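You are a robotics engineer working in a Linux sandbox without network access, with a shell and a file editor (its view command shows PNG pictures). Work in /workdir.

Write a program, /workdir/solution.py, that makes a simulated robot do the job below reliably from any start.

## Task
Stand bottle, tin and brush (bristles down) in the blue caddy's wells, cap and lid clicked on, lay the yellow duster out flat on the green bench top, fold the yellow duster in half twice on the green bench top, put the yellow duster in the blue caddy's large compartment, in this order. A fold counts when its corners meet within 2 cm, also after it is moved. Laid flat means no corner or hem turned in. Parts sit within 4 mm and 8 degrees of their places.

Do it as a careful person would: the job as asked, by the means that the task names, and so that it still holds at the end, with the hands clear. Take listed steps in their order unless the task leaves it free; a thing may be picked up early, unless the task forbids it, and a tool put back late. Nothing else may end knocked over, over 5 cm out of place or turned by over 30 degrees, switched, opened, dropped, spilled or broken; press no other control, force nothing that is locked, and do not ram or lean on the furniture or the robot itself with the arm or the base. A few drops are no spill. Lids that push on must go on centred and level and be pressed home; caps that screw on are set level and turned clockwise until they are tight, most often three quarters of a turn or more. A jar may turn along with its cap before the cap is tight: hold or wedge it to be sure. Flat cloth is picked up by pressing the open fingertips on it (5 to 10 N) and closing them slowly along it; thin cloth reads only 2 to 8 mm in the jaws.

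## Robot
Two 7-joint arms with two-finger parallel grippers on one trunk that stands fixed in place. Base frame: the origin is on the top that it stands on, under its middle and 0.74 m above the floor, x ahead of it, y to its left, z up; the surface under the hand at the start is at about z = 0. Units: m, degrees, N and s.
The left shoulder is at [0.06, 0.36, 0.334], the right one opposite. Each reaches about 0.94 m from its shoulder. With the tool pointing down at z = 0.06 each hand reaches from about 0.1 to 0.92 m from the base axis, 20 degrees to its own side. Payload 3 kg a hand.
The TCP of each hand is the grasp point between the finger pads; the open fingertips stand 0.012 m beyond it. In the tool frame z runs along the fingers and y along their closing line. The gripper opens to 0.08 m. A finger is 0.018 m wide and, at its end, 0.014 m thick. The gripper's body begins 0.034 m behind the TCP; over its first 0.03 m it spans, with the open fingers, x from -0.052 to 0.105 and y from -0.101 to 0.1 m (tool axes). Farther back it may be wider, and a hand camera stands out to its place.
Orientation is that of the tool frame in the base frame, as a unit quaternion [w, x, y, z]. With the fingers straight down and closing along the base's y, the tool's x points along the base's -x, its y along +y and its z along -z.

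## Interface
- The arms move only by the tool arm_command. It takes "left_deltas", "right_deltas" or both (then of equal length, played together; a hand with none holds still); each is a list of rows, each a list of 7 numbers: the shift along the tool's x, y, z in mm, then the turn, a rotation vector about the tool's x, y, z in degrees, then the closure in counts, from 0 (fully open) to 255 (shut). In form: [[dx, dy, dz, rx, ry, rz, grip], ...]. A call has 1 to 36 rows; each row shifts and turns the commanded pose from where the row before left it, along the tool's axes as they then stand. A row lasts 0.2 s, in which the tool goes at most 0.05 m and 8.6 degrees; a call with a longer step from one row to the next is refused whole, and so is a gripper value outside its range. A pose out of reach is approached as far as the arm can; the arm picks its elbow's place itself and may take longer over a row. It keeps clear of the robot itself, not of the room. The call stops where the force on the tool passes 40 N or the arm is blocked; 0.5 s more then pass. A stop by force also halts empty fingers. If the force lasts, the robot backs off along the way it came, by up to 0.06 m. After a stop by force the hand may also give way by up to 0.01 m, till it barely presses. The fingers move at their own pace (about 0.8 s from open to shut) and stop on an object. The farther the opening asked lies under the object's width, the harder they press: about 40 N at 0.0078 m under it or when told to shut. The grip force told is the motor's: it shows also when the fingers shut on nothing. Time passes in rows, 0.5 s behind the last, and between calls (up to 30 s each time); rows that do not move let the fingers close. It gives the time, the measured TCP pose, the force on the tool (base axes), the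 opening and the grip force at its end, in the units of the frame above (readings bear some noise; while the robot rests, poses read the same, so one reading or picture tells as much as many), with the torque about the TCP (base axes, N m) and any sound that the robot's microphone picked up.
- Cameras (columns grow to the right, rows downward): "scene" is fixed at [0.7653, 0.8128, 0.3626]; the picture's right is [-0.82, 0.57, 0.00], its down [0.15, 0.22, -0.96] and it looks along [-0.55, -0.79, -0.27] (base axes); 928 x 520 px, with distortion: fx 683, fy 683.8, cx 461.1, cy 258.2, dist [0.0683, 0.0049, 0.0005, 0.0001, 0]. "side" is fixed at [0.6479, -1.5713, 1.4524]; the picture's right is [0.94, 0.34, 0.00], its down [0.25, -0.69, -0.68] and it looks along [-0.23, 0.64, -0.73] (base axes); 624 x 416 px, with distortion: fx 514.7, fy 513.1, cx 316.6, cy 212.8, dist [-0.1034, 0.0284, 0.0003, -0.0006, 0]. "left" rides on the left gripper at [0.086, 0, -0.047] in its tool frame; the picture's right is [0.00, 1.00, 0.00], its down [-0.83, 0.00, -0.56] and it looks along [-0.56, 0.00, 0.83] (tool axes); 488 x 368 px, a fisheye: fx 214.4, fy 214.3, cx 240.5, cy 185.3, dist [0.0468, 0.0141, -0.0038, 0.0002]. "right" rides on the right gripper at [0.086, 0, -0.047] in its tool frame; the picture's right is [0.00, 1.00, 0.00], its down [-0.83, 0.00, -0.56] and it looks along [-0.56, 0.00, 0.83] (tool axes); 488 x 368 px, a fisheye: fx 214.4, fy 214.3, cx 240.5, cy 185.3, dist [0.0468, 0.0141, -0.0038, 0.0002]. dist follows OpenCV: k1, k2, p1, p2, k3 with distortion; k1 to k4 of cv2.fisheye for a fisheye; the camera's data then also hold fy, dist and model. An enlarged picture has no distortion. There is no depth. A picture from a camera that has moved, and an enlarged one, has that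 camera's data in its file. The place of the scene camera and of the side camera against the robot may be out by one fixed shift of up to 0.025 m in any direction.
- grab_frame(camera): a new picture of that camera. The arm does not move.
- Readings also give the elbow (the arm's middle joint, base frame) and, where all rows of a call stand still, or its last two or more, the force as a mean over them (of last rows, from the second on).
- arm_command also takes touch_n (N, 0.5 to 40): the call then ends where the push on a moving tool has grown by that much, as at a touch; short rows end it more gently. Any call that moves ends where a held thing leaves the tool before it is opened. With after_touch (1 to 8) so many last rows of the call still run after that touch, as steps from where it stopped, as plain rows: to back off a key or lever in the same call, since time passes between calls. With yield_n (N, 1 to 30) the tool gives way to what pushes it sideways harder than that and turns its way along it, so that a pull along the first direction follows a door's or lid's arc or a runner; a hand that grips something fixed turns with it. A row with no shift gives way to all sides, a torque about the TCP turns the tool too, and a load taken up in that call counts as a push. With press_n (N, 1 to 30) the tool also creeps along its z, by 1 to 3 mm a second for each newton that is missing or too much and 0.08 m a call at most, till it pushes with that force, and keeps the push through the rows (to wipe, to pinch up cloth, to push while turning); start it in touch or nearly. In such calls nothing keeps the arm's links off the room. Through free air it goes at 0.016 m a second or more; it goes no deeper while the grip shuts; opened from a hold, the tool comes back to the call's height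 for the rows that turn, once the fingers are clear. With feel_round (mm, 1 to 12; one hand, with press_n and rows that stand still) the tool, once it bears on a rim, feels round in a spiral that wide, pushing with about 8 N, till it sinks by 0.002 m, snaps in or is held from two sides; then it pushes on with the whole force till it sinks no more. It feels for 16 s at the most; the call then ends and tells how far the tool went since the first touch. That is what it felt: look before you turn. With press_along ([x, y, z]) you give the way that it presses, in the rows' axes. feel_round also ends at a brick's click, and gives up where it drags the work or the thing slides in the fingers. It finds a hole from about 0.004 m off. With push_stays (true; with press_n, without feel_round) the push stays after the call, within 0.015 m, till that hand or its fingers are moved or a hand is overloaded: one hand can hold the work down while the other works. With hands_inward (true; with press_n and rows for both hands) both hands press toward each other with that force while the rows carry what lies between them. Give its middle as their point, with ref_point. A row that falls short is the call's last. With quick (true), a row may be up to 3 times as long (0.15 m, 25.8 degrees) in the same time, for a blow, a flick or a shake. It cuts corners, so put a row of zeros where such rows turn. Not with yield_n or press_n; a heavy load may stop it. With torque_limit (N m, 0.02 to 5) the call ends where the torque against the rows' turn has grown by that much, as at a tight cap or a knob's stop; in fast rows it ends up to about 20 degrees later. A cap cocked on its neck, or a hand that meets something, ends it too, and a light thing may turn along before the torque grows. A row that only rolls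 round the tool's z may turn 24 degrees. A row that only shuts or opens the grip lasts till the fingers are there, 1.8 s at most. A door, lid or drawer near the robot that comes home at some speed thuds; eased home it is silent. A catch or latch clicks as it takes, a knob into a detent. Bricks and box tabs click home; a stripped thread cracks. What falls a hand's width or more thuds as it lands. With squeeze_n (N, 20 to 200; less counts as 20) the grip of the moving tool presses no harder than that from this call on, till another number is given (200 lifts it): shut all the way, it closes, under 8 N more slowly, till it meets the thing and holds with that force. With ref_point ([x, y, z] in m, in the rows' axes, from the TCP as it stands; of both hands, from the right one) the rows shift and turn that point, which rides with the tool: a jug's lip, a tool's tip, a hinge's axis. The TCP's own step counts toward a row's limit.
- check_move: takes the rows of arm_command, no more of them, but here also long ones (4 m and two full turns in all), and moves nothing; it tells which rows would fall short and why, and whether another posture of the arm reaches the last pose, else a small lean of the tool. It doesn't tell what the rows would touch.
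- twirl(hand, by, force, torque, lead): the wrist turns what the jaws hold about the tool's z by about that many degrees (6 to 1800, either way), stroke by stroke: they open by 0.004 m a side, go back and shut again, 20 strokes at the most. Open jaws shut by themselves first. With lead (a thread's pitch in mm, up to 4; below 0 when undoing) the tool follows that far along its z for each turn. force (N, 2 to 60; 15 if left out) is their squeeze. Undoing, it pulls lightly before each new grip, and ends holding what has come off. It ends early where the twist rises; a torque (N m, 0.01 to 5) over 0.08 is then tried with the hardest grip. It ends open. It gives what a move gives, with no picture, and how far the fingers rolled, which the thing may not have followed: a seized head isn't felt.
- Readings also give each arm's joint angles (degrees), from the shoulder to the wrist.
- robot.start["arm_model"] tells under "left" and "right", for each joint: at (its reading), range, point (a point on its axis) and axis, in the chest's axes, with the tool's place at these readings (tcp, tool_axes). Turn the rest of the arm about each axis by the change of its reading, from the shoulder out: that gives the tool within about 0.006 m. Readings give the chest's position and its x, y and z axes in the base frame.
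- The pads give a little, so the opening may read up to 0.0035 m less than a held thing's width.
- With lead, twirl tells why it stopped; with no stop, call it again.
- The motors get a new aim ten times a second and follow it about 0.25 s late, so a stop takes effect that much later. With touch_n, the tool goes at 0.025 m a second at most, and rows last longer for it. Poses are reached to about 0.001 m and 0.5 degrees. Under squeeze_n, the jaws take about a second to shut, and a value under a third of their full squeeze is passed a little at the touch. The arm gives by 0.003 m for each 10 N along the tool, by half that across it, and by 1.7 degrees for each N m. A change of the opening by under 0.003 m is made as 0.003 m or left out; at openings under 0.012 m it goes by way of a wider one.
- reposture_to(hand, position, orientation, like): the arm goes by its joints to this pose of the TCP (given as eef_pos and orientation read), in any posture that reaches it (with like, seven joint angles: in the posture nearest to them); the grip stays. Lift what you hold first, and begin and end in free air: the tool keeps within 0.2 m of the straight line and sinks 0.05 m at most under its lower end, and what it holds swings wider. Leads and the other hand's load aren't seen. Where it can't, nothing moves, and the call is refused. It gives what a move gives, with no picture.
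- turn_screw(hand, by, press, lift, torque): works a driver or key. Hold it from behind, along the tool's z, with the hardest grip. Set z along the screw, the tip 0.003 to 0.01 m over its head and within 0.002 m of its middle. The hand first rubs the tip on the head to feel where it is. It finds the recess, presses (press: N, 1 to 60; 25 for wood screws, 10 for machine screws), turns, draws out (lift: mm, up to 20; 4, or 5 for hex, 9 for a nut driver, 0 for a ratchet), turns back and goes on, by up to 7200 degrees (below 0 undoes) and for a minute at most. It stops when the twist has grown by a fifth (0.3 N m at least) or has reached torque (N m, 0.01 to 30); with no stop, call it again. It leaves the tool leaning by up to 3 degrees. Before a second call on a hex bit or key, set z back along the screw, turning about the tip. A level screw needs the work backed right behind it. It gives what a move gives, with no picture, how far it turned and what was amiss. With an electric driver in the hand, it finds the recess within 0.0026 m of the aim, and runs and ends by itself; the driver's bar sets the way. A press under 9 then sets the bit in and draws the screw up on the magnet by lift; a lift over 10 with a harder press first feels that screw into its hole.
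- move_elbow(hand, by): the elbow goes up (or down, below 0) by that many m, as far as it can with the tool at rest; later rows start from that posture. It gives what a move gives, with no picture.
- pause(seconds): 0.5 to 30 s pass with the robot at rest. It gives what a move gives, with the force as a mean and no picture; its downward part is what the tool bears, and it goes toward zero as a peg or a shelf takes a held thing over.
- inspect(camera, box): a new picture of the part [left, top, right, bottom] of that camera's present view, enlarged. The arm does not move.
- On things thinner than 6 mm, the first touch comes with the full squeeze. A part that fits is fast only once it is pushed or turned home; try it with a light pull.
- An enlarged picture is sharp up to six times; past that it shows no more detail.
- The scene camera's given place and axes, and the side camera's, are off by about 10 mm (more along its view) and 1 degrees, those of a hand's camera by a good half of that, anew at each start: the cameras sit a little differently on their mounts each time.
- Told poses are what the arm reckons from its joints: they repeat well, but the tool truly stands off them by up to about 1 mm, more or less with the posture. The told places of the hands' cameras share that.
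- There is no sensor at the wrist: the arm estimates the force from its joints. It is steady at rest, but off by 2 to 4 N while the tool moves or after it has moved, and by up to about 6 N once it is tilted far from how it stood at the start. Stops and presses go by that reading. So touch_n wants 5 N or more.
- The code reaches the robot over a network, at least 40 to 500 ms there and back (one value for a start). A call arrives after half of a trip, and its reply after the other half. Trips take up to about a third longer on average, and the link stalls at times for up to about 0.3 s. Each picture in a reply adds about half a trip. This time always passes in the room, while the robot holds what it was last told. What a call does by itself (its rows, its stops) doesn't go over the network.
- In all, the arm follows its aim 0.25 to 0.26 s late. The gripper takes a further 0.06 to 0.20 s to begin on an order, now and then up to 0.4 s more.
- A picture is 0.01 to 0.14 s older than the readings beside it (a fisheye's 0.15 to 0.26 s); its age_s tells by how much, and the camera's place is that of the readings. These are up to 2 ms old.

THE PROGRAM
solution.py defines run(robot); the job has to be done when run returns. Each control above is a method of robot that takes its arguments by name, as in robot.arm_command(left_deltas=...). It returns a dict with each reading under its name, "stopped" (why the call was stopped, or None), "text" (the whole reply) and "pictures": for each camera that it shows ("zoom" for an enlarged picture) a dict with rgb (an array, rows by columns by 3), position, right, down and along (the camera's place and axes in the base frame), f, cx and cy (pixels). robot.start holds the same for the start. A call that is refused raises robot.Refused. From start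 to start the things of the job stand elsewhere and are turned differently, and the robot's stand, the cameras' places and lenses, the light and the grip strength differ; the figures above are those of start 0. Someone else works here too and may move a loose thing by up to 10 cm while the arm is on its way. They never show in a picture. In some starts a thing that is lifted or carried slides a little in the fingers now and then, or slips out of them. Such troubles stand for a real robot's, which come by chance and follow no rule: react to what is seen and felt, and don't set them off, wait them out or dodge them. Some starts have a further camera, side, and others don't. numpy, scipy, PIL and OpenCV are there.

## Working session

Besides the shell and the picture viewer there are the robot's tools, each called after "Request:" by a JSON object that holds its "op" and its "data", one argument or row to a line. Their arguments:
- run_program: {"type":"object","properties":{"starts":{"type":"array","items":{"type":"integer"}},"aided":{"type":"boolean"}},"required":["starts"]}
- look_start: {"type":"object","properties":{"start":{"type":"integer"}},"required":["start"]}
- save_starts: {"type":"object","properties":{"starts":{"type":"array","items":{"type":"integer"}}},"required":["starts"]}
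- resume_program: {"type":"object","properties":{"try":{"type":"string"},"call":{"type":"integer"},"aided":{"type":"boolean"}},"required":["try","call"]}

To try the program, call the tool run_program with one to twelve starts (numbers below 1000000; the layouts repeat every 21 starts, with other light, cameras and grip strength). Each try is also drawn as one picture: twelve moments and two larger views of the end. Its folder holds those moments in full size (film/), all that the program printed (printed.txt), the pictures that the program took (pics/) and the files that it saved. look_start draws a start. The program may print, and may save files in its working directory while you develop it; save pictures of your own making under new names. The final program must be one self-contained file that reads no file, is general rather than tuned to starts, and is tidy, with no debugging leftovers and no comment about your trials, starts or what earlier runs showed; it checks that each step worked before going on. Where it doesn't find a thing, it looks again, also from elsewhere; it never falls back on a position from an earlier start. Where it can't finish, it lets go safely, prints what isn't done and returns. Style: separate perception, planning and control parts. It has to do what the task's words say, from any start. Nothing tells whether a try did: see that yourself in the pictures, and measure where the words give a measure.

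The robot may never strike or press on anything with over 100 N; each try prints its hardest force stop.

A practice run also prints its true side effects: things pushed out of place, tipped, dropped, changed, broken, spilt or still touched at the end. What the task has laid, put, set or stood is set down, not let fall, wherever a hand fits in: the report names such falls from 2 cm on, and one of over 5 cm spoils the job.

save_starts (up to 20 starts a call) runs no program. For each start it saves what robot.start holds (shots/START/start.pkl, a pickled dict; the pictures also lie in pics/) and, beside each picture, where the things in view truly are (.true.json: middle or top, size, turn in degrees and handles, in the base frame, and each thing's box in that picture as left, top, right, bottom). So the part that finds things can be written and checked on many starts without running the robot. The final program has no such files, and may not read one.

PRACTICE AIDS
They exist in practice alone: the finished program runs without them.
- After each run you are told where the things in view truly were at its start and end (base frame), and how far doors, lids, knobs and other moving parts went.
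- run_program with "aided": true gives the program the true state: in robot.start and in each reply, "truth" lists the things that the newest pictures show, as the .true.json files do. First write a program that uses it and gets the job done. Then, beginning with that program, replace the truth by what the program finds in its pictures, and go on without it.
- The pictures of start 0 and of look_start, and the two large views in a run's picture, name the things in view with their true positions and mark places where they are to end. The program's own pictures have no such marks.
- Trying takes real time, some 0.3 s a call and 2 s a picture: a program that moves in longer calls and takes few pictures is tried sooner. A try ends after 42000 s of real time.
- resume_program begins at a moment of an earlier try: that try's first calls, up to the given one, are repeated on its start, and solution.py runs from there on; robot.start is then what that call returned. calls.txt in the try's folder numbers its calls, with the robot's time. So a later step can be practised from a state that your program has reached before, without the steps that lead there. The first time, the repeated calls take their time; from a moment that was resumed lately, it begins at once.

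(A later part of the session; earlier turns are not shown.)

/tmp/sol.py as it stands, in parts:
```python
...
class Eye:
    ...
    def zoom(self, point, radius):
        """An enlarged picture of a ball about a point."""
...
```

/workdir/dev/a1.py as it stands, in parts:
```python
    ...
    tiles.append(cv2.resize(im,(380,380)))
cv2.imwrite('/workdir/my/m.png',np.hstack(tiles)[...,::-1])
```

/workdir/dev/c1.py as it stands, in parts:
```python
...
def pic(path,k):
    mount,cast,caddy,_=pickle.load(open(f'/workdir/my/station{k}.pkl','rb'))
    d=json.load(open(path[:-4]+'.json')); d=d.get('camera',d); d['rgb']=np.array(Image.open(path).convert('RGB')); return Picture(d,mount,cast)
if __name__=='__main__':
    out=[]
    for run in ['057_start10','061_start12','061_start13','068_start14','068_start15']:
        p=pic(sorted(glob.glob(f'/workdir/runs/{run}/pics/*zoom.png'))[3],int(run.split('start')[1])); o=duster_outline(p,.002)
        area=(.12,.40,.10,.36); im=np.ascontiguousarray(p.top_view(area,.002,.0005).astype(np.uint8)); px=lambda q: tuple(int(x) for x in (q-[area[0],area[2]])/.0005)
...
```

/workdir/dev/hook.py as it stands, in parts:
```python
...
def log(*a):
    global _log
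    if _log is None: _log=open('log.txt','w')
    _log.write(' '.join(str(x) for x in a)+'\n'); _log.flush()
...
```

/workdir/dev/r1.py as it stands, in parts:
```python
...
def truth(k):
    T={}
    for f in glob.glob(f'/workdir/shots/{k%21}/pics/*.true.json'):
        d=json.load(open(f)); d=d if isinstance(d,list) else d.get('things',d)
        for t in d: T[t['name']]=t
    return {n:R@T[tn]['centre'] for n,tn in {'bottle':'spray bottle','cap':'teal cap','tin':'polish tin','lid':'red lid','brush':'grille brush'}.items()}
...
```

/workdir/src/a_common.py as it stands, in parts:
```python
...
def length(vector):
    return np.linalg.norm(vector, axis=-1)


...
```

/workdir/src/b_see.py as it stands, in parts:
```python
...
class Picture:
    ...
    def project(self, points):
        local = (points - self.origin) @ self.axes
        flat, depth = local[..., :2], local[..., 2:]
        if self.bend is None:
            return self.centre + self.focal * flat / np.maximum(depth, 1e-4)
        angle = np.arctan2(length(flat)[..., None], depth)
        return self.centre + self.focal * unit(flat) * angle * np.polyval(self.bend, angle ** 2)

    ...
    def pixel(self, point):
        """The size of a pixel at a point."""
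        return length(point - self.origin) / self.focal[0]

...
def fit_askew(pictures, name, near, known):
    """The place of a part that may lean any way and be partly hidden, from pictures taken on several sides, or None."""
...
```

Request:
{"op": "run_program", "data": {
  "starts": [21,22],
  "aided": true
}}

```text
start 21: the program ran to its end; ended at 1201 s after 969 calls; force stops 0; side effects: none; picture: runs/091_start21/film.png
truly, at the start (base frame, m): spray bottle middle [0.041, 0.16, 0.051], turned 134.0 degrees; polish tin middle [0.127, 0.194, 0.025], turned 134.0 degrees; grille brush middle [0.231, 0.296, 0.025], turned 134.0 degrees; teal cap middle [0.098, 0.116, 0.02], turned 134.0 degrees; red lid middle [0.184, 0.25, 0.014], turned 134.0 degrees; yellow duster middle [0.354, -0.015, 0.019], its own corners [[0.332, -0.123, 0.001], [0.287, -0.022, 0.001], [0.302, -0.011, 0.013], [0.46, -0.025, 0.001]], 25% lying open; green bench top top [0.248, -0.177, 0.0], turned 135.0 degrees; blue caddy's large compartment top [0.636, -0.24, 0.004], turned 135.0 degrees; blue caddy middle [0.608, -0.269, 0.013], turned 135.0 degrees
truly, at the end (base frame, m): spray bottle middle [0.591, -0.395, 0.047], turned 23.0 degrees; polish tin middle [0.546, -0.352, 0.021], turned -4.0 degrees; grille brush middle [0.361, -0.419, 0.011], turned -103.0 degrees; teal cap middle [0.402, -0.482, 0.012], turned 96.0 degrees; red lid middle [0.438, -0.466, 0.006], turned -98.0 degrees; yellow duster middle [0.354, -0.015, 0.019], its own corners [[0.332, -0.123, 0.001], [0.287, -0.022, 0.001], [0.302, -0.011, 0.013], [0.46, -0.025, 0.001]], 25% lying open; green bench top top [0.248, -0.177, 0.0], turned 135.0 degrees; blue caddy's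 large compartment top [0.639, -0.241, 0.004], turned 135.0 degrees; orange t-shirt middle [0.365, -0.671, 0.044], its own corners (two of the hem, then the upper outer ends) [[0.426, -0.599, 0.004], [0.371, -0.692, 0.002], [0.331, -0.523, 0.012], [0.456, -0.665, 0.001]], the middle of its top edge [0.264, -0.727, 0.004], 12% lying open; blue caddy middle [0.611, -0.27, 0.013], turned 135.0 degrees

start 22: the program ran to its end; ended at 868 s after 675 calls; force stops 3, the hardest at 47 N; side effects: none; picture: runs/091_start22/film.png
truly, at the start (base frame, m): spray bottle middle [0.016, 0.139, 0.051], turned 134.0 degrees; polish tin middle [0.102, 0.173, 0.025], turned 134.0 degrees; grille brush middle [0.207, 0.274, 0.025], turned 134.0 degrees; teal cap middle [0.073, 0.095, 0.02], turned 134.0 degrees; red lid middle [0.16, 0.228, 0.014], turned 134.0 degrees; yellow duster middle [0.354, -0.015, 0.019], its own corners [[0.332, -0.123, 0.001], [0.287, -0.022, 0.001], [0.302, -0.011, 0.013], [0.46, -0.025, 0.001]], 25% lying open; green bench top top [0.247, -0.177, 0.0], turned 135.0 degrees; blue caddy's large compartment top [0.636, -0.24, 0.004], turned 135.0 degrees; blue caddy middle [0.608, -0.269, 0.013], turned 135.0 degrees
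truly, at the end (base frame, m): spray bottle middle [0.59, -0.397, 0.047], turned 94.0 degrees; polish tin middle [0.545, -0.354, 0.021], turned 31.0 degrees; grille brush middle [0.492, -0.3, 0.021], turned 135.0 degrees; teal cap middle [0.59, -0.397, 0.084], turned 138.0 degrees; red lid middle [0.437, -0.468, 0.006], turned 136.0 degrees; yellow duster middle [0.354, -0.015, 0.019], its own corners [[0.332, -0.123, 0.001], [0.287, -0.022, 0.001], [0.302, -0.011, 0.013], [0.46, -0.025, 0.001]], 25% lying open; green bench top top [0.247, -0.177, 0.0], turned 135.0 degrees; blue caddy's large compartment top [0.637, -0.243, 0.004], turned 135.0 degrees; orange t-shirt middle [0.365, -0.671, 0.044], its own corners (two of the hem, then the upper outer ends) [[0.425, -0.599, 0.004], [0.371, -0.692, 0.002], [0.331, -0.524, 0.012], [0.456, -0.665, 0.001]], the middle of its top edge [0.264, -0.727, 0.004], 12% lying open; blue caddy middle [0.609, -0.272, 0.013], turned 135.0 degrees; speaker module middle [0.593, -0.532, -0.172], turned 135.0 degrees; green terminal plug middle [0.499, -0.633, -0.175], turned 135.0 degrees; blue terminal plug middle [0.456, -0.675, -0.175], turned 135.0 degrees; panel kit board middle [0.405, -0.238, -0.186], turned 135.0 degrees; controller kit board middle [0.202, -0.442, -0.186], turned 135.0 degrees; lock relay middle [0.392, -0.739, -0.171], turned 135.0 degrees
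```

```bash
cd /workdir; cat > dev/as.sh <<'EOF'
#!/bin/bash
for d in /workdir/runs/$1_*; do echo == $d; grep -E "DROP|ASKEW|STUCK|Error|line |>> pack|<< (pick|seat|is_seated|study)|>> (put_by|pick)|STOP.*force|fit_askew.*None$" $d/log.txt | cut -c1-150; done
EOF
bash dev/as.sh 091
```

```text
== /workdir/runs/091_start21
>> pack (., bottle)
>> pick (., bottle, (-0.0849, 0.1415, 0.0600, 182.1302, -15, 0, 0.0500))
<< pick  True
   DROP bottle [-0.0297 -0.0233]
>> put_by (., bottle, (-0.0849, 0.1415, 0.0600, 182.1302, -15, 0, 0.0500))
<< seat  False
>> pick (., bottle, (0.5213, -0.0682, 0.0170, 138.8440, 0, 0, 0.0500))
<< pick  True
>> put_by (., bottle, (0.5213, -0.0682, 0.0170, 138.8440, 0, 0, 0.0500))
     STOP stopped in row 3 (right hand): the force on the tool changed by as much as was asked; the commanded 
>> pick (., bottle, (0.6127, -0.0672, 0.0190, -56.0461, 45, 0, 0.0500))
<< pick  True
>> put_by (., bottle, (0.6127, -0.0672, 0.0190, -56.0461, 45, 0, 0.0500))
     STOP stopped in row 4 (right hand): the force on the tool changed by as much as was asked; the commanded 
>> pick (., bottle, (0.6088, -0.0501, 0.0520, 72.4223, -15, 0, 0.0500))
<< pick  True
     STOP stopped in row 8 (right hand): the force on the tool changed by as much as was asked; the commanded 
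<< seat  True
<< is_seated  False
>> pick (., bottle, (0.6922, 0.1379, 0.0560, 86.5455, -15, 0, 0.0500))
<< pick  True
>> put_by (., bottle, (0.6922, 0.1379, 0.0560, 86.5455, -15, 0, 0.0500))
     STOP stopped in row 2 (right hand): the force on the tool changed by as much as was asked; the commanded 
<< seat  False
>> pick (., bottle, (0.6923, 0.1387, 0.0560, 86.6386, -15, 0, 0.0500))
<< pick  True
     STOP stopped in row 8 (right hand): the force on the tool changed by as much as was asked; the commanded 
<< seat  True
<< is_seated  True
>> pack (., tin)
>> pick (., tin, (-0.0492, 0.2263, 0.0440, 173.3485, -15, 0, 0.0640))
<< pick  True
>> put_by (., tin, (-0.0492, 0.2263, 0.0440, 173.3485, -15, 0, 0.0640))
<< seat  False
>> pick (., tin, (-0.0109, 0.2192, 0.0440, 170.5461, -15, 0, 0.0640))
<< pick  True
   DROP tin [-0.018   0.0305]
>> put_by (., tin, (-0.0109, 0.2192, 0.0440, 170.5461, -15, 0, 0.0640))
<< seat  False
   ASKEW tin [0.6094 0.1613 0.0399] tilt 7 true [0.6109 0.1612 0.039 ] 8
<< study  True
>> pick (., tin, (0.6095, 0.1605, 0.0466, 95.2806, 15, 0, 0.0640))
<< pick  True
>> put_by (., tin, (0.6095, 0.1605, 0.0466, 95.2806, 15, 0, 0.0640))
     STOP stopped in row 3 (right hand): the force on the tool changed by as much as was asked; the commanded 
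>> pick (., tin, (0.6088, 0.0104, 0.0360, 80.5080, -15, 0, 0.0640))
<< pick  True
     STOP stopped in row 7 (right hand): the force on the tool changed by as much as was asked; the commanded 
<< seat  True
<< is_seated  True
>> pack (., brush)
>> pick (., brush, (-0.0470, 0.3719, 0.0420, 180.2905, -15, 0, 0.0380))
<< pick  True
   DROP brush [ 0.0271 -0.0185]
>> put_by (., brush, (-0.0470, 0.3719, 0.0420, 180.2905, -15, 0, 0.0380))
<< seat  False
   ASKEW brush [0.5798 0.1106 0.0325] tilt 77 true [0.5805 0.1096 0.033 ] 78
<< study  True
>> pick (., brush, (0.5798, 0.1106, 0.0325, 164.8281, 0, 0, 0.0500))
<< pick  True
>> put_by (., brush, (0.5798, 0.1106, 0.0325, 164.8281, 0, 0, 0.0500))
     STOP stopped in row 4 (right hand): the force on the tool changed by as much as was asked; the commanded 
>> pick (., brush, (0.5660, -0.0330, 0.0150, 118.6766, 0, 0, 0.0500))
<< pick  True
>> put_by (., brush, (0.5660, -0.0330, 0.0150, 118.6766, 0, 0, 0.0500))
     STOP stopped in row 4 (right hand): the force on the tool changed by as much as was asked; the commanded 
>> pick (., brush, (0.5661, -0.0305, 0.0150, 119.0445, 0, 0, 0.0500))
<< pick  True
>> put_by (., brush, (0.5661, -0.0305, 0.0150, 119.0445, 0, 0, 0.0500))
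     STOP stopped in row 3 (right hand): the force on the tool changed by as much as was asked; the commanded 
>> pick (., brush, (0.5656, -0.0284, 0.0150, 119.3852, 0, 0, 0.0500))
<< pick  True
>> put_by (., brush, (0.5656, -0.0284, 0.0150, 119.3852, 0, 0, 0.0500))
     STOP stopped in row 4 (right hand): the force on the tool changed by as much as was asked; the commanded 
>> pick (., brush, (0.5663, -0.0303, 0.0150, 119.0518, 0, 0, 0.0500))
<< pick  True
>> put_by (., brush, (0.5663, -0.0303, 0.0150, 119.0518, 0, 0, 0.0500))
     STOP stopped in row 4 (right hand): the force on the tool changed by as much as was asked; the commanded 
>> pick (., brush, (0.5664, -0.0309, 0.0150, 118.9367, 0, 0, 0.0500))
<< pick  True
>> put_by (., brush, (0.5664, -0.0309, 0.0150, 118.9367, 0, 0, 0.0500))
     STOP stopped in row 3 (right hand): the force on the tool changed by as much as was asked; the commanded 
>> pick (., brush, (0.5661, -0.0311, 0.0150, 118.9652, 0, 0, 0.0500))
<< pick  True
>> put_by (., brush, (0.5661, -0.0311, 0.0150, 118.9652, 0, 0, 0.0500))
     STOP stopped in row 3 (right hand): the force on the tool changed by as much as was asked; the commanded 
>> pick (., brush, (0.5657, -0.0308, 0.0150, 119.0307, 0, 0, 0.0500))
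<< pick  True
>> put_by (., brush, (0.5657, -0.0308, 0.0150, 119.0307, 0, 0, 0.0500))
     STOP stopped in row 4 (right hand): the force on the tool changed by as much as was asked; the commanded 
>> pick (., brush, (0.5663, -0.0317, 0.0150, 118.7720, 0, 0, 0.0500))
<< pick  True
>> put_by (., brush, (0.5663, -0.0317, 0.0150, 118.7720, 0, 0, 0.0500))
     STOP stopped in row 3 (right hand): the force on the tool changed by as much as was asked; the commanded 
>> pick (., brush, (0.5661, -0.0313, 0.0150, 118.9287, 0, 0, 0.0500))
<< pick  True
>> put_by (., brush, (0.5661, -0.0313, 0.0150, 118.9287, 0, 0, 0.0500))
     STOP stopped in row 4 (right hand): the force on the tool changed by as much as was asked; the commanded 
>> pick (., brush, (0.5662, -0.0311, 0.0150, 118.9349, 0, 0, 0.0500))
<< pick  True
>> put_by (., brush, (0.5662, -0.0311, 0.0150, 118.9349, 0, 0, 0.0500))
     STOP stopped in row 4 (right hand): the force on the tool changed by as much as was asked; the commanded 
STUCK the brush could not be put in its place
>> pack (., cap)
>> pick (., cap, (-0.0140, 0.1509, 0.0245, 175.4969, -15, 0, 0.0420))
<< pick  True
   DROP cap [-0.0152  0.0211]
>> put_by (., cap, (-0.0140, 0.1509, 0.0245, 175.4969, -15, 0, 0.0420))
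<< seat  False
   ASKEW cap [0.5931 0.3593 0.0196] tilt 22 true [0.5947 0.3571 0.016 ] 180
<< study  True
>> pick (., cap, (0.5930, 0.3575, 0.0238, 87.8024, -15, 0, 0.0420))
<< pick  True
>> put_by (., cap, (0.5930, 0.3575, 0.0238, 87.8024, -15, 0, 0.0420))
     STOP stopped in row 3 (right hand): the force on the tool changed by as much as was asked; the commanded 
>> pick (., cap, (0.4288, 0.3633, 0.0165, 122.1126, -15, 0, 0.0420))
<< pick  True
     STOP stopped in row 5 (right hand): the force on the tool changed by as much as was asked; the commanded 
>> put_by (., cap, (0.4288, 0.3633, 0.0165, 122.1126, -15, 0, 0.0420))
     STOP stopped in row 3 (right hand): the force on the tool changed by as much as was asked; the commanded 
<< seat  False
>> pick (., cap, (0.6997, -0.0194, 0.0165, 70.6099, -15, 0, 0.0420))
<< pick  True
     STOP stopped in row 5 (right hand): the force on the tool changed by as much as was asked; the commanded 
>> put_by (., cap, (0.6997, -0.0194, 0.0165, 70.6099, -15, 0, 0.0420))
     STOP stopped in row 4 (right hand): the force on the tool changed by as much as was asked; the commanded 
<< seat  False
>> pick (., cap, (0.6991, -0.0196, 0.0165, 70.5953, -15, 0, 0.0420))
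<< pick  True
     STOP stopped in row 5 (right hand): the force on the tool changed by as much as was asked; the commanded 
>> put_by (., cap, (0.6991, -0.0196, 0.0165, 70.5953, -15, 0, 0.0420))
     STOP stopped in row 4 (right hand): the force on the tool changed by as much as was asked; the commanded 
<< seat  False
>> pick (., cap, (0.6998, -0.0198, 0.0165, 70.5998, -15, 0, 0.0420))
<< pick  True
     STOP stopped in row 5 (right hand): the force on the tool changed by as much as was asked; the commanded 
>> put_by (., cap, (0.6998, -0.0198, 0.0165, 70.5998, -15, 0, 0.0420))
     STOP stopped in row 4 (right hand): the force on the tool changed by as much as was asked; the commanded 
<< seat  False
>> pick (., cap, (0.6997, -0.0189, 0.0165, 70.6862, -15, 0, 0.0420))
<< pick  True
     STOP stopped in row 5 (right hand): the force on the tool changed by as much as was asked; the commanded 
>> put_by (., cap, (0.6997, -0.0189, 0.0165, 70.6862, -15, 0, 0.0420))
     STOP stopped in row 3 (right hand): the force on the tool changed by as much as was asked; the commanded 
<< seat  False
>> pick (., cap, (0.6994, -0.0200, 0.0165, 70.5702, -15, 0, 0.0420))
<< pick  True
     STOP stopped in row 5 (right hand): the force on the tool changed by as much as was asked; the commanded 
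>> put_by (., cap, (0.6994, -0.0200, 0.0165, 70.5702, -15, 0, 0.0420))
     STOP stopped in row 4 (right hand): the force on the tool changed by as much as was asked; the commanded 
<< seat  False
>> pick (., cap, (0.6989, -0.0189, 0.0165, 70.7212, -15, 0, 0.0420))
<< pick  True
     STOP stopped in row 5 (right hand): the force on the tool changed by as much as was asked; the commanded 
>> put_by (., cap, (0.6989, -0.0189, 0.0165, 70.7212, -15, 0, 0.0420))
     STOP stopped in row 4 (right hand): the force on the tool changed by as much as was asked; the commanded 
<< seat  False
>> pick (., cap, (0.6996, -0.0202, 0.0165, 70.5505, -15, 0, 0.0420))
<< pick  True
>> put_by (., cap, (0.6996, -0.0202, 0.0165, 70.5505, -15, 0, 0.0420))
<< seat  False
<< study  True
>> pick (., cap, (0.6204, 0.0578, 0.0130, 93.1797, 0, 0, 0.0420))
<< pick  True
>> put_by (., cap, (0.6204, 0.0578, 0.0130, 93.1797, 0, 0, 0.0420))
     STOP stopped in row 4 (right hand): the force on the tool changed by as much as was asked; the commanded 
>> pick (., cap, (0.6100, -0.0061, 0.0168, 34.4090, 45, 0, 0.0410))
<< pick  True
>> put_by (., cap, (0.6100, -0.0061, 0.0168, 34.4090, 45, 0, 0.0410))
     STOP stopped in row 3 (right hand): the force on the tool changed by as much as was asked; the commanded 
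STUCK the cap could not be put in its place
>> pack (., lid)
>> pick (., lid, (-0.0481, 0.3066, 0.0240, 168.6841, -15, 0, 0.0660))
<< pick  True
   DROP lid [-0.0109 -0.0422]
>> put_by (., lid, (-0.0481, 0.3066, 0.0240, 168.6841, -15, 0, 0.0660))
<< seat  False
>> pick (., lid, (0.6222, 0.0378, 0.0160, 82.3750, -15, 0, 0.0660))
<< pick  True
     STOP stopped in row 5 (right hand): the force on the tool changed by as much as was asked; the commanded 
>> put_by (., lid, (0.6222, 0.0378, 0.0160, 82.3750, -15, 0, 0.0660))
     STOP stopped in row 3 (right hand): the force on the tool changed by as much as was asked; the commanded 
<< seat  False
STUCK the lid could not be put in its place
== /workdir/runs/091_start22
>> pack (., bottle)
>> pick (., bottle, (-0.0871, 0.1112, 0.0600, 184.9234, -15, 0, 0.0500))
<< pick  True
   DROP bottle [0.0075 0.0229]
>> put_by (., bottle, (-0.0871, 0.1112, 0.0600, 184.9234, -15, 0, 0.0500))
<< seat  False
   ASKEW bottle [0.7792 0.2047 0.0185] tilt 91 true [0.7778 0.2036 0.017 ] 90
<< study  True
>> pick (., bottle, (0.7869, 0.2093, 0.0183, 26.5447, 30, 0, 0.0500))
<< pick  True
>> put_by (., bottle, (0.7869, 0.2093, 0.0183, 26.5447, 30, 0, 0.0500))
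     STOP stopped in row 4 (right hand): the force on the tool changed by as much as was asked; the commanded 
>> pick (., bottle, (0.7929, 0.0471, 0.0520, 72.5870, -15, 0, 0.0500))
     STOP stopped in row 4 (right hand): the force on the tool passed its limit at 40 N (the readings are from
<< pick  False
>> pick (., bottle, (0.7927, 0.0470, 0.0520, 72.5939, -15, 0, 0.0500))
<< pick  True
     STOP stopped in row 8 (right hand): the force on the tool changed by as much as was asked; the commanded 
<< seat  True
<< is_seated  True
>> pack (., tin)
>> pick (., tin, (-0.0505, 0.1956, 0.0440, 175.4962, -15, 0, 0.0640))
<< pick  True
   DROP tin [-0.005 -0.014]
>> put_by (., tin, (-0.0505, 0.1956, 0.0440, 175.4962, -15, 0, 0.0640))
<< seat  False
   ASKEW tin [0.6296 0.1259 0.0349] tilt 1 true [0.6293 0.1245 0.035 ] 0
<< study  True
>> pick (., tin, (0.6295, 0.1258, 0.0417, 70.4763, -15, 0, 0.0640))
<< pick  True
>> put_by (., tin, (0.6295, 0.1258, 0.0417, 70.4763, -15, 0, 0.0640))
     STOP stopped in row 4 (right hand): the force on the tool changed by as much as was asked; the commanded 
>> pick (., tin, (0.6098, 0.0094, 0.0360, 80.3567, -15, 0, 0.0640))
<< pick  True
     STOP stopped in row 7 (right hand): the force on the tool changed by as much as was asked; the commanded 
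<< seat  True
<< is_seated  True
>> pack (., brush)
>> pick (., brush, (-0.0464, 0.3418, 0.0420, 178.7473, -15, 0, 0.0380))
<< pick  True
   DROP brush [ 0.0228 -0.0147]
>> put_by (., brush, (-0.0464, 0.3418, 0.0420, 178.7473, -15, 0, 0.0380))
<< seat  False
   ASKEW brush [0.5667 0.0724 0.0112] tilt 77 true [0.5664 0.0714 0.011 ] 90
<< study  True
>> pick (., brush, (0.5667, 0.0724, 0.0192, 173.0968, 0, 0, 0.0500))
     STOP stopped in row 4 (right hand): the force on the tool changed by as much as was asked; the commanded 
<< pick  False
   ASKEW brush [0.5673 0.0724 0.012 ] tilt 81 true [0.5664 0.0714 0.011 ] 90
<< study  True
>> pick (., brush, (0.5670, 0.0704, 0.0197, 173.0596, 0, 15, 0.0500))
     STOP stopped in row 6 (right hand): the force on the tool changed by as much as was asked; the commanded 
<< pick  False
   ASKEW brush [0.5673 0.0725 0.0116] tilt 81 true [0.5664 0.0714 0.011 ] 90
<< study  True
>> pick (., brush, (0.5669, 0.0606, 0.0168, 268.2011, 45, 0, 0.0860))
<< pick  True
>> put_by (., brush, (0.5669, 0.0606, 0.0168, 268.2011, 45, 0, 0.0860))
     STOP stopped in row 4 (right hand): the force on the tool changed by as much as was asked; the commanded 
>> pick (., brush, (0.5813, -0.0183, 0.0340, 120.8607, -15, 0, 0.0380))
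<< pick  True
>> put_by (., brush, (0.5813, -0.0183, 0.0340, 120.8607, -15, 0, 0.0380))
<< seat  False
>> pick (., brush, (0.5458, 0.0201, 0.0340, 127.6957, -15, 0, 0.0380))
<< pick  True
     STOP stopped in row 7 (right hand): the force on the tool changed by as much as was asked; the commanded 
<< seat  True
<< is_seated  True
>> pack (., cap)
>> pick (., cap, (-0.0158, 0.1199, 0.0245, 153.2637, 15, 0, 0.0420))
<< pick  True
   DROP cap [ 0.0153 -0.037 ]
>> put_by (., cap, (-0.0158, 0.1199, 0.0245, 153.2637, 15, 0, 0.0420))
<< seat  False
   ASKEW cap [0.7166 0.1095 0.033 ] tilt 52 true [0.7156 0.1089 0.032 ] 56
<< study  True
>> pick (., cap, (0.7194, 0.1119, 0.0433, -68.2696, 15, 15, 0.0420))
<< pick  True
>> put_by (., cap, (0.7194, 0.1119, 0.0433, -68.2696, 15, 15, 0.0420))
     STOP stopped in row 4 (right hand): the force on the tool changed by as much as was asked; the commanded 
>> pick (., cap, (0.7910, 0.0129, 0.0165, 69.5738, -15, 0, 0.0420))
<< pick  True
     STOP stopped in row 6 (right hand): the force on the tool changed by as much as was asked; the commanded 
<< seat  True
<< is_seated  True
>> pack (., lid)
>> pick (., lid, (-0.0480, 0.2757, 0.0240, 170.3177, -15, 0, 0.0660))
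<< pick  True
   DROP lid [-0.0092 -0.0101]
>> put_by (., lid, (-0.0480, 0.2757, 0.0240, 170.3177, -15, 0, 0.0660))
<< seat  False
   ASKEW lid [0.6157 0.1163 0.0429] tilt 89 true [0.6138 0.1146 0.043 ] 90
<< study  True
>> pick (., lid, (0.6184, 0.1169, 0.0468, 31.0464, 0, -15, 0.0660))
<< pick  True
>> put_by (., lid, (0.6184, 0.1169, 0.0468, 31.0464, 0, -15, 0.0660))
     STOP stopped in row 4 (right hand): the force on the tool changed by as much as was asked; the commanded 
>> pick (., lid, (0.6042, -0.0270, 0.0160, 75.9456, -15, 0, 0.0660))
<< pick  True
     STOP stopped in row 5 (right hand): the force on the tool changed by as much as was asked; the commanded 
     STOP stopped in row 3 (right hand): the force on the tool passed its limit at 47 N (the readings are from
<< seat  False
>> pick (., lid, (0.6380, 0.1358, 0.0540, 35.5787, -15, 0, 0.0660))
<< pick  True
     STOP stopped in row 5 (right hand): the force on the tool changed by as much as was asked; the commanded 
>> put_by (., lid, (0.6380, 0.1358, 0.0540, 35.5787, -15, 0, 0.0660))
     STOP stopped in row 3 (right hand): the force on the tool passed its limit at 40 N (the readings are from
<< seat  False
>> pick (., lid, (0.6403, -0.0185, 0.0160, 74.3684, -15, 0, 0.0660))
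<< pick  True
>> put_by (., lid, (0.6403, -0.0185, 0.0160, 74.3684, -15, 0, 0.0660))
<< seat  False
>> pick (., lid, (0.6419, -0.0163, 0.0160, 74.5945, -15, 0, 0.0660))
<< pick  True
     STOP stopped in row 4 (right hand): the force on the tool changed by as much as was asked; the commanded 
>> put_by (., lid, (0.6419, -0.0163, 0.0160, 74.5945, -15, 0, 0.0660))
     STOP stopped in row 4 (right hand): the force on the tool changed by as much as was asked; the commanded 
<< seat  False
>> pick (., lid, (0.6401, -0.0204, 0.0160, 74.2118, -15, 0, 0.0660))
<< pick  True
     STOP stopped in row 4 (right hand): the force on the tool changed by as much as was asked; the commanded 
>> put_by (., lid, (0.6401, -0.0204, 0.0160, 74.2118, -15, 0, 0.0660))
     STOP stopped in row 3 (right hand): the force on the tool changed by as much as was asked; the commanded 
<< seat  False
>> pick (., lid, (0.6831, -0.0631, 0.0160, 66.1344, -15, 0, 0.0660))
<< pick  True
     STOP stopped in row 5 (right hand): the force on the tool changed by as much as was asked; the commanded 
>> put_by (., lid, (0.6831, -0.0631, 0.0160, 66.1344, -15, 0, 0.0660))
     STOP stopped in row 4 (right hand): the force on the tool changed by as much as was asked; the commanded 
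<< seat  False
>> pick (., lid, (0.6403, -0.0206, 0.0160, 74.2194, -15, 0, 0.0660))
<< pick  True
     STOP stopped in row 4 (right hand): the force on the tool changed by as much as was asked; the commanded 
>> put_by (., lid, (0.6403, -0.0206, 0.0160, 74.2194, -15, 0, 0.0660))
     STOP stopped in row 4 (right hand): the force on the tool changed by as much as was asked; the commanded 
<< seat  False
>> pick (., lid, (0.6403, -0.0206, 0.0160, 74.1731, -15, 0, 0.0660))
<< pick  True
     STOP stopped in row 4 (right hand): the force on the tool changed by as much as was asked; the commanded 
>> put_by (., lid, (0.6403, -0.0206, 0.0160, 74.1731, -15, 0, 0.0660))
     STOP stopped in row 4 (right hand): the force on the tool changed by as much as was asked; the commanded 
<< seat  False
>> pick (., lid, (0.6403, -0.0191, 0.0160, 74.3188, -15, 0, 0.0660))
<< pick  True
     STOP stopped in row 4 (right hand): the force on the tool changed by as much as was asked; the commanded 
>> put_by (., lid, (0.6403, -0.0191, 0.0160, 74.3188, -15, 0, 0.0660))
     STOP stopped in row 4 (right hand): the force on the tool changed by as much as was asked; the commanded 
<< seat  False
STUCK the lid could not be put in its place
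```

```bash
cd /workdir && grep -nE "^      T (lid|cap|brush|bottle).*tilt ([1-9][0-9]+)" runs/091_start2[12]/log.txt | awk '{k=$3" "$NF; if(k!=p) print; p=k}' | cut -c10-120 | head -40; grep -n -A9 "pick (., bottle, (0.7929" runs/091_start22/log.txt | cut -c1-190; grep -n -A12 "seat (., bottle, (0.6088" runs/091_start21/log.txt | cut -c1-170 | head -3;  grep -n -A16 "^<< seat  True" runs/091_start21/log.txt | cut -c1-200 | head -22
```

```text
start21/log.txt:63:      T bottle [ 0.5402 -0.0269  0.017 ] yaw -172.0 tilt 90
start21/log.txt:134:      T bottle [ 0.5141 -0.0629  0.029 ] yaw 3.0 tilt 91
start21/log.txt:140:      T bottle [ 0.6067 -0.0537  0.029 ] yaw -11.0 tilt 90
start21/log.txt:763:      T brush [0.5805 0.1096 0.033 ] yaw -59.0 tilt 78
start21/log.txt:848:      T brush [0.5791 0.1096 0.047 ] yaw -60.0 tilt 90
start21/log.txt:902:      T brush [ 0.5671 -0.0311  0.011 ] yaw -101.0 tilt 89
start21/log.txt:904:      T brush [ 0.5671 -0.0311  0.011 ] yaw -101.0 tilt 90
start21/log.txt:940:      T brush [ 0.5664 -0.029   0.011 ] yaw -101.0 tilt 89
start21/log.txt:942:      T brush [ 0.5664 -0.029   0.011 ] yaw -101.0 tilt 90
start21/log.txt:974:      T brush [ 0.5671 -0.0311  0.023 ] yaw -101.0 tilt 89
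start21/log.txt:980:      T brush [ 0.5671 -0.0311  0.011 ] yaw -101.0 tilt 90
start21/log.txt:1006:      T brush [ 0.5664 -0.0318  0.023 ] yaw -107.0 tilt 89
start21/log.txt:1018:      T brush [ 0.5671 -0.0311  0.011 ] yaw -102.0 tilt 90
start21/log.txt:1042:      T brush [ 0.5671 -0.0325  0.023 ] yaw -107.0 tilt 89
start21/log.txt:1052:      T brush [ 0.5671 -0.0311  0.011 ] yaw -101.0 tilt 90
start21/log.txt:1079:      T brush [ 0.5657 -0.0325  0.023 ] yaw -107.0 tilt 89
start21/log.txt:1091:      T brush [ 0.5671 -0.0311  0.011 ] yaw -101.0 tilt 90
start21/log.txt:1117:      T brush [ 0.5657 -0.0325  0.023 ] yaw -107.0 tilt 91
start21/log.txt:1123:      T brush [ 0.5664 -0.0318  0.023 ] yaw -102.0 tilt 90
start21/log.txt:1154:      T brush [ 0.5671 -0.0325  0.023 ] yaw -107.0 tilt 89
start21/log.txt:1166:      T brush [ 0.5664 -0.0318  0.011 ] yaw -101.0 tilt 90
start21/log.txt:1239:      T brush [ 0.5678 -0.0318  0.011 ] yaw -101.0 tilt 89
start21/log.txt:1241:      T brush [ 0.5678 -0.0318  0.011 ] yaw -101.0 tilt 90
start21/log.txt:1275:      T cap [0.5947 0.3571 0.016 ] yaw -62.0 tilt 180
start21/log.txt:1322:      T cap [0.4306 0.367  0.02  ] yaw -62.0 tilt 159
start21/log.txt:1328:      T cap [0.4299 0.362  0.012 ] yaw -65.0 tilt 180
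start21/log.txt:1369:      T cap [0.6958 0.1358 0.118 ] yaw -65.0 tilt 179
start21/log.txt:1374:      T cap [ 0.6993 -0.0205  0.023 ] yaw -66.0 tilt 180
start21/log.txt:1413:      T cap [0.6958 0.1372 0.114 ] yaw -66.0 tilt 179
start21/log.txt:1432:      T cap [ 0.6993 -0.0205  0.024 ] yaw -66.0 tilt 180
start21/log.txt:1477:      T cap [0.6951 0.1365 0.116 ] yaw -66.0 tilt 179
start21/log.txt:1483:      T cap [ 0.7    -0.0212  0.024 ] yaw -67.0 tilt 180
start21/log.txt:1530:      T cap [0.6951 0.1365 0.115 ] yaw -66.0 tilt 179
start21/log.txt:1539:      T cap [ 0.7    -0.0198  0.012 ] yaw -67.0 tilt 180
start21/log.txt:1572:      T cap [0.6972 0.1386 0.102 ] yaw -68.0 tilt 179
start21/log.txt:1576:      T cap [0.6979 0.1393 0.101 ] yaw -69.0 tilt 180
start21/log.txt:1580:      T cap [0.6944 0.1372 0.117 ] yaw -67.0 tilt 179
start21/log.txt:1586:      T cap [ 0.7    -0.0198  0.024 ] yaw -68.0 tilt 180
start21/log.txt:1633:      T cap [0.6958 0.1372 0.115 ] yaw -68.0 tilt 179
start21/log.txt:1639:      T cap [ 0.7    -0.0198  0.024 ] yaw -68.0 tilt 180
153:>> pick (., bottle, (0.7929, 0.0471, 0.0520, 72.5870, -15, 0, 0.0500))
154-  #78 t86.9 w211 r [0.7929 0.0474 0.0528] [ 72.6 -15.3  -0. ] F [ 0. -1.  2.] gap 0.0496 gf 0 q [  40   51  -58  123   86   48 -104]
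155-     STOP stopped in row 4 (right hand): the force on the tool passed its limit at 40 N (the readings are from
156-      T bottle [0.7913 0.046  0.043 ] yaw 91.0 tilt 0
157-  #79 t88.6 w213 r [0.7927 0.0467 0.1603] [ 72.6 -15.3  -0. ] F [ 2. -2.  2.] gap 0.0655 gf 0 q [ 51  41 -73 127  72  52 -95]
158-      T bottle [0.792  0.0467 0.043 ] yaw 91.0 tilt 0
159-<< pick  False
160-  #80 grab_frame
161-  #81 inspect
162-   = see_parts [] {bottle:(0.7928, 0.0468, 0.0000, 0, 0.0000, 0.0000)}
361:>> seat (., bottle, (0.6088, -0.0501, 0.0520, 72.4223, -15, 0, 0.0500))
362->> carry (., bottle, (0.6088, -0.0501, 0.0520, 72.4223, -15, 0, 0.0500), (0.6935, 0.1359, 0.0040, 0.1864, 0.0000, 0.0000), 0.0500)
363-  #187 check ok
376:<< seat  True
377->> is_seated (., bottle)
378-  #193 grab_frame
379-  #194 inspect
380-   = see_parts [] {bottle:(0.6934, 0.1404, 0.0000, 0, 0.0000, 0.0000)}
381-<< is_seated  False
382->> approach (., bottle)
383-  #195 grab_frame
384-  #196 inspect
385-   = see_parts [] {bottle:(0.6925, 0.1379, 0.0040, 0.2823, 0.0000, 0.0000)}
386-  #197 inspect
387-   = see_parts [] {}
388-  #198 inspect
389-   = see_parts [] {}
390-  #199 check ok
391-  #200 t195.5 w508 r [0.6925 0.137  0.1347] [ 86.7 -15.    0. ] F [-1.  1. -0.] gap 0.0501 gf 0 q [ 68  45 -74 132  78  53 -99]
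392-  #201 inspect
--
473:<< seat  True
474->> is_seated (., bottle)
475-  #236 grab_frame
476-  #237 inspect
```

```bash
cd /workdir && cat > dev/a2.py <<'EOF'
from c1 import *
import re
def shots(run):
    "zoom pictures with the truth known just after them"
    k=int(run.split('start')[1]); truth={}; out=[]; zooms=iter(sorted(glob.glob(run+'/pics/*zoom.png'),key=lambda f:int(f.split('/')[-1].split('_')[0]))); last=None
    for l in open(run+'/log.txt'):
        m=re.match(r'\s+T (\w+) \[(.*)\] yaw (\S+) tilt (\S+)',l)
        if m: truth[m[1]]=(np.array(m[2].split(),float),float(m[3]),float(m[4])); continue
        if last: out.append((last,dict(truth))); last=None
        if re.match(r'\s+#\d+ inspect',l): last=next(zooms,None)
    return k,out
if __name__=='__main__':
  tiles=[]
  for run,name,cond,n in (('091_start21','cap',lambda t:t>170,5),('091_start21','cap',lambda t:80<t<100,7),('091_start21','lid',lambda t:t>170,3),('091_start22','lid',lambda t:t>170,3),('091_start22','cap',lambda t:t<5,3),('091_start22','lid',lambda t:t<5,3)):
    k,S=shots('/workdir/runs/'+run); got=[]
    for f,T in S:
        if name not in T or not cond(T[name][2]): continue
        p=pic(f,k); c=T[name][0]; x=p.project(c)
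        if (np.abs(x-244)<110).all() and all(length(p.origin-c-o)>.04 for o in got):
            got.append(p.origin-c); h=int((.022 if name=='cap' else .034)/p.pixel(c)); im=cv2.getRectSubPix(np.array(Image.open(f).convert('RGB')),(2*h,2*h),tuple(x)); im=cv2.resize(im,(200,200))
            cv2.putText(im,'%s %d d%.2f'%(name,T[name][2],length(p.origin-c)),(2,12),0,.45,(255,255,0)); tiles.append(im)
            if len(got)==n: break
  tiles+=[0*tiles[0]]*(-len(tiles)%8); Image.fromarray(np.vstack([np.hstack(tiles[i:i+8]) for i in range(0,len(tiles),8)])).save('/workdir/my/m.png')
EOF
cd dev && python3 a2.py
```

```text
(no output)
```

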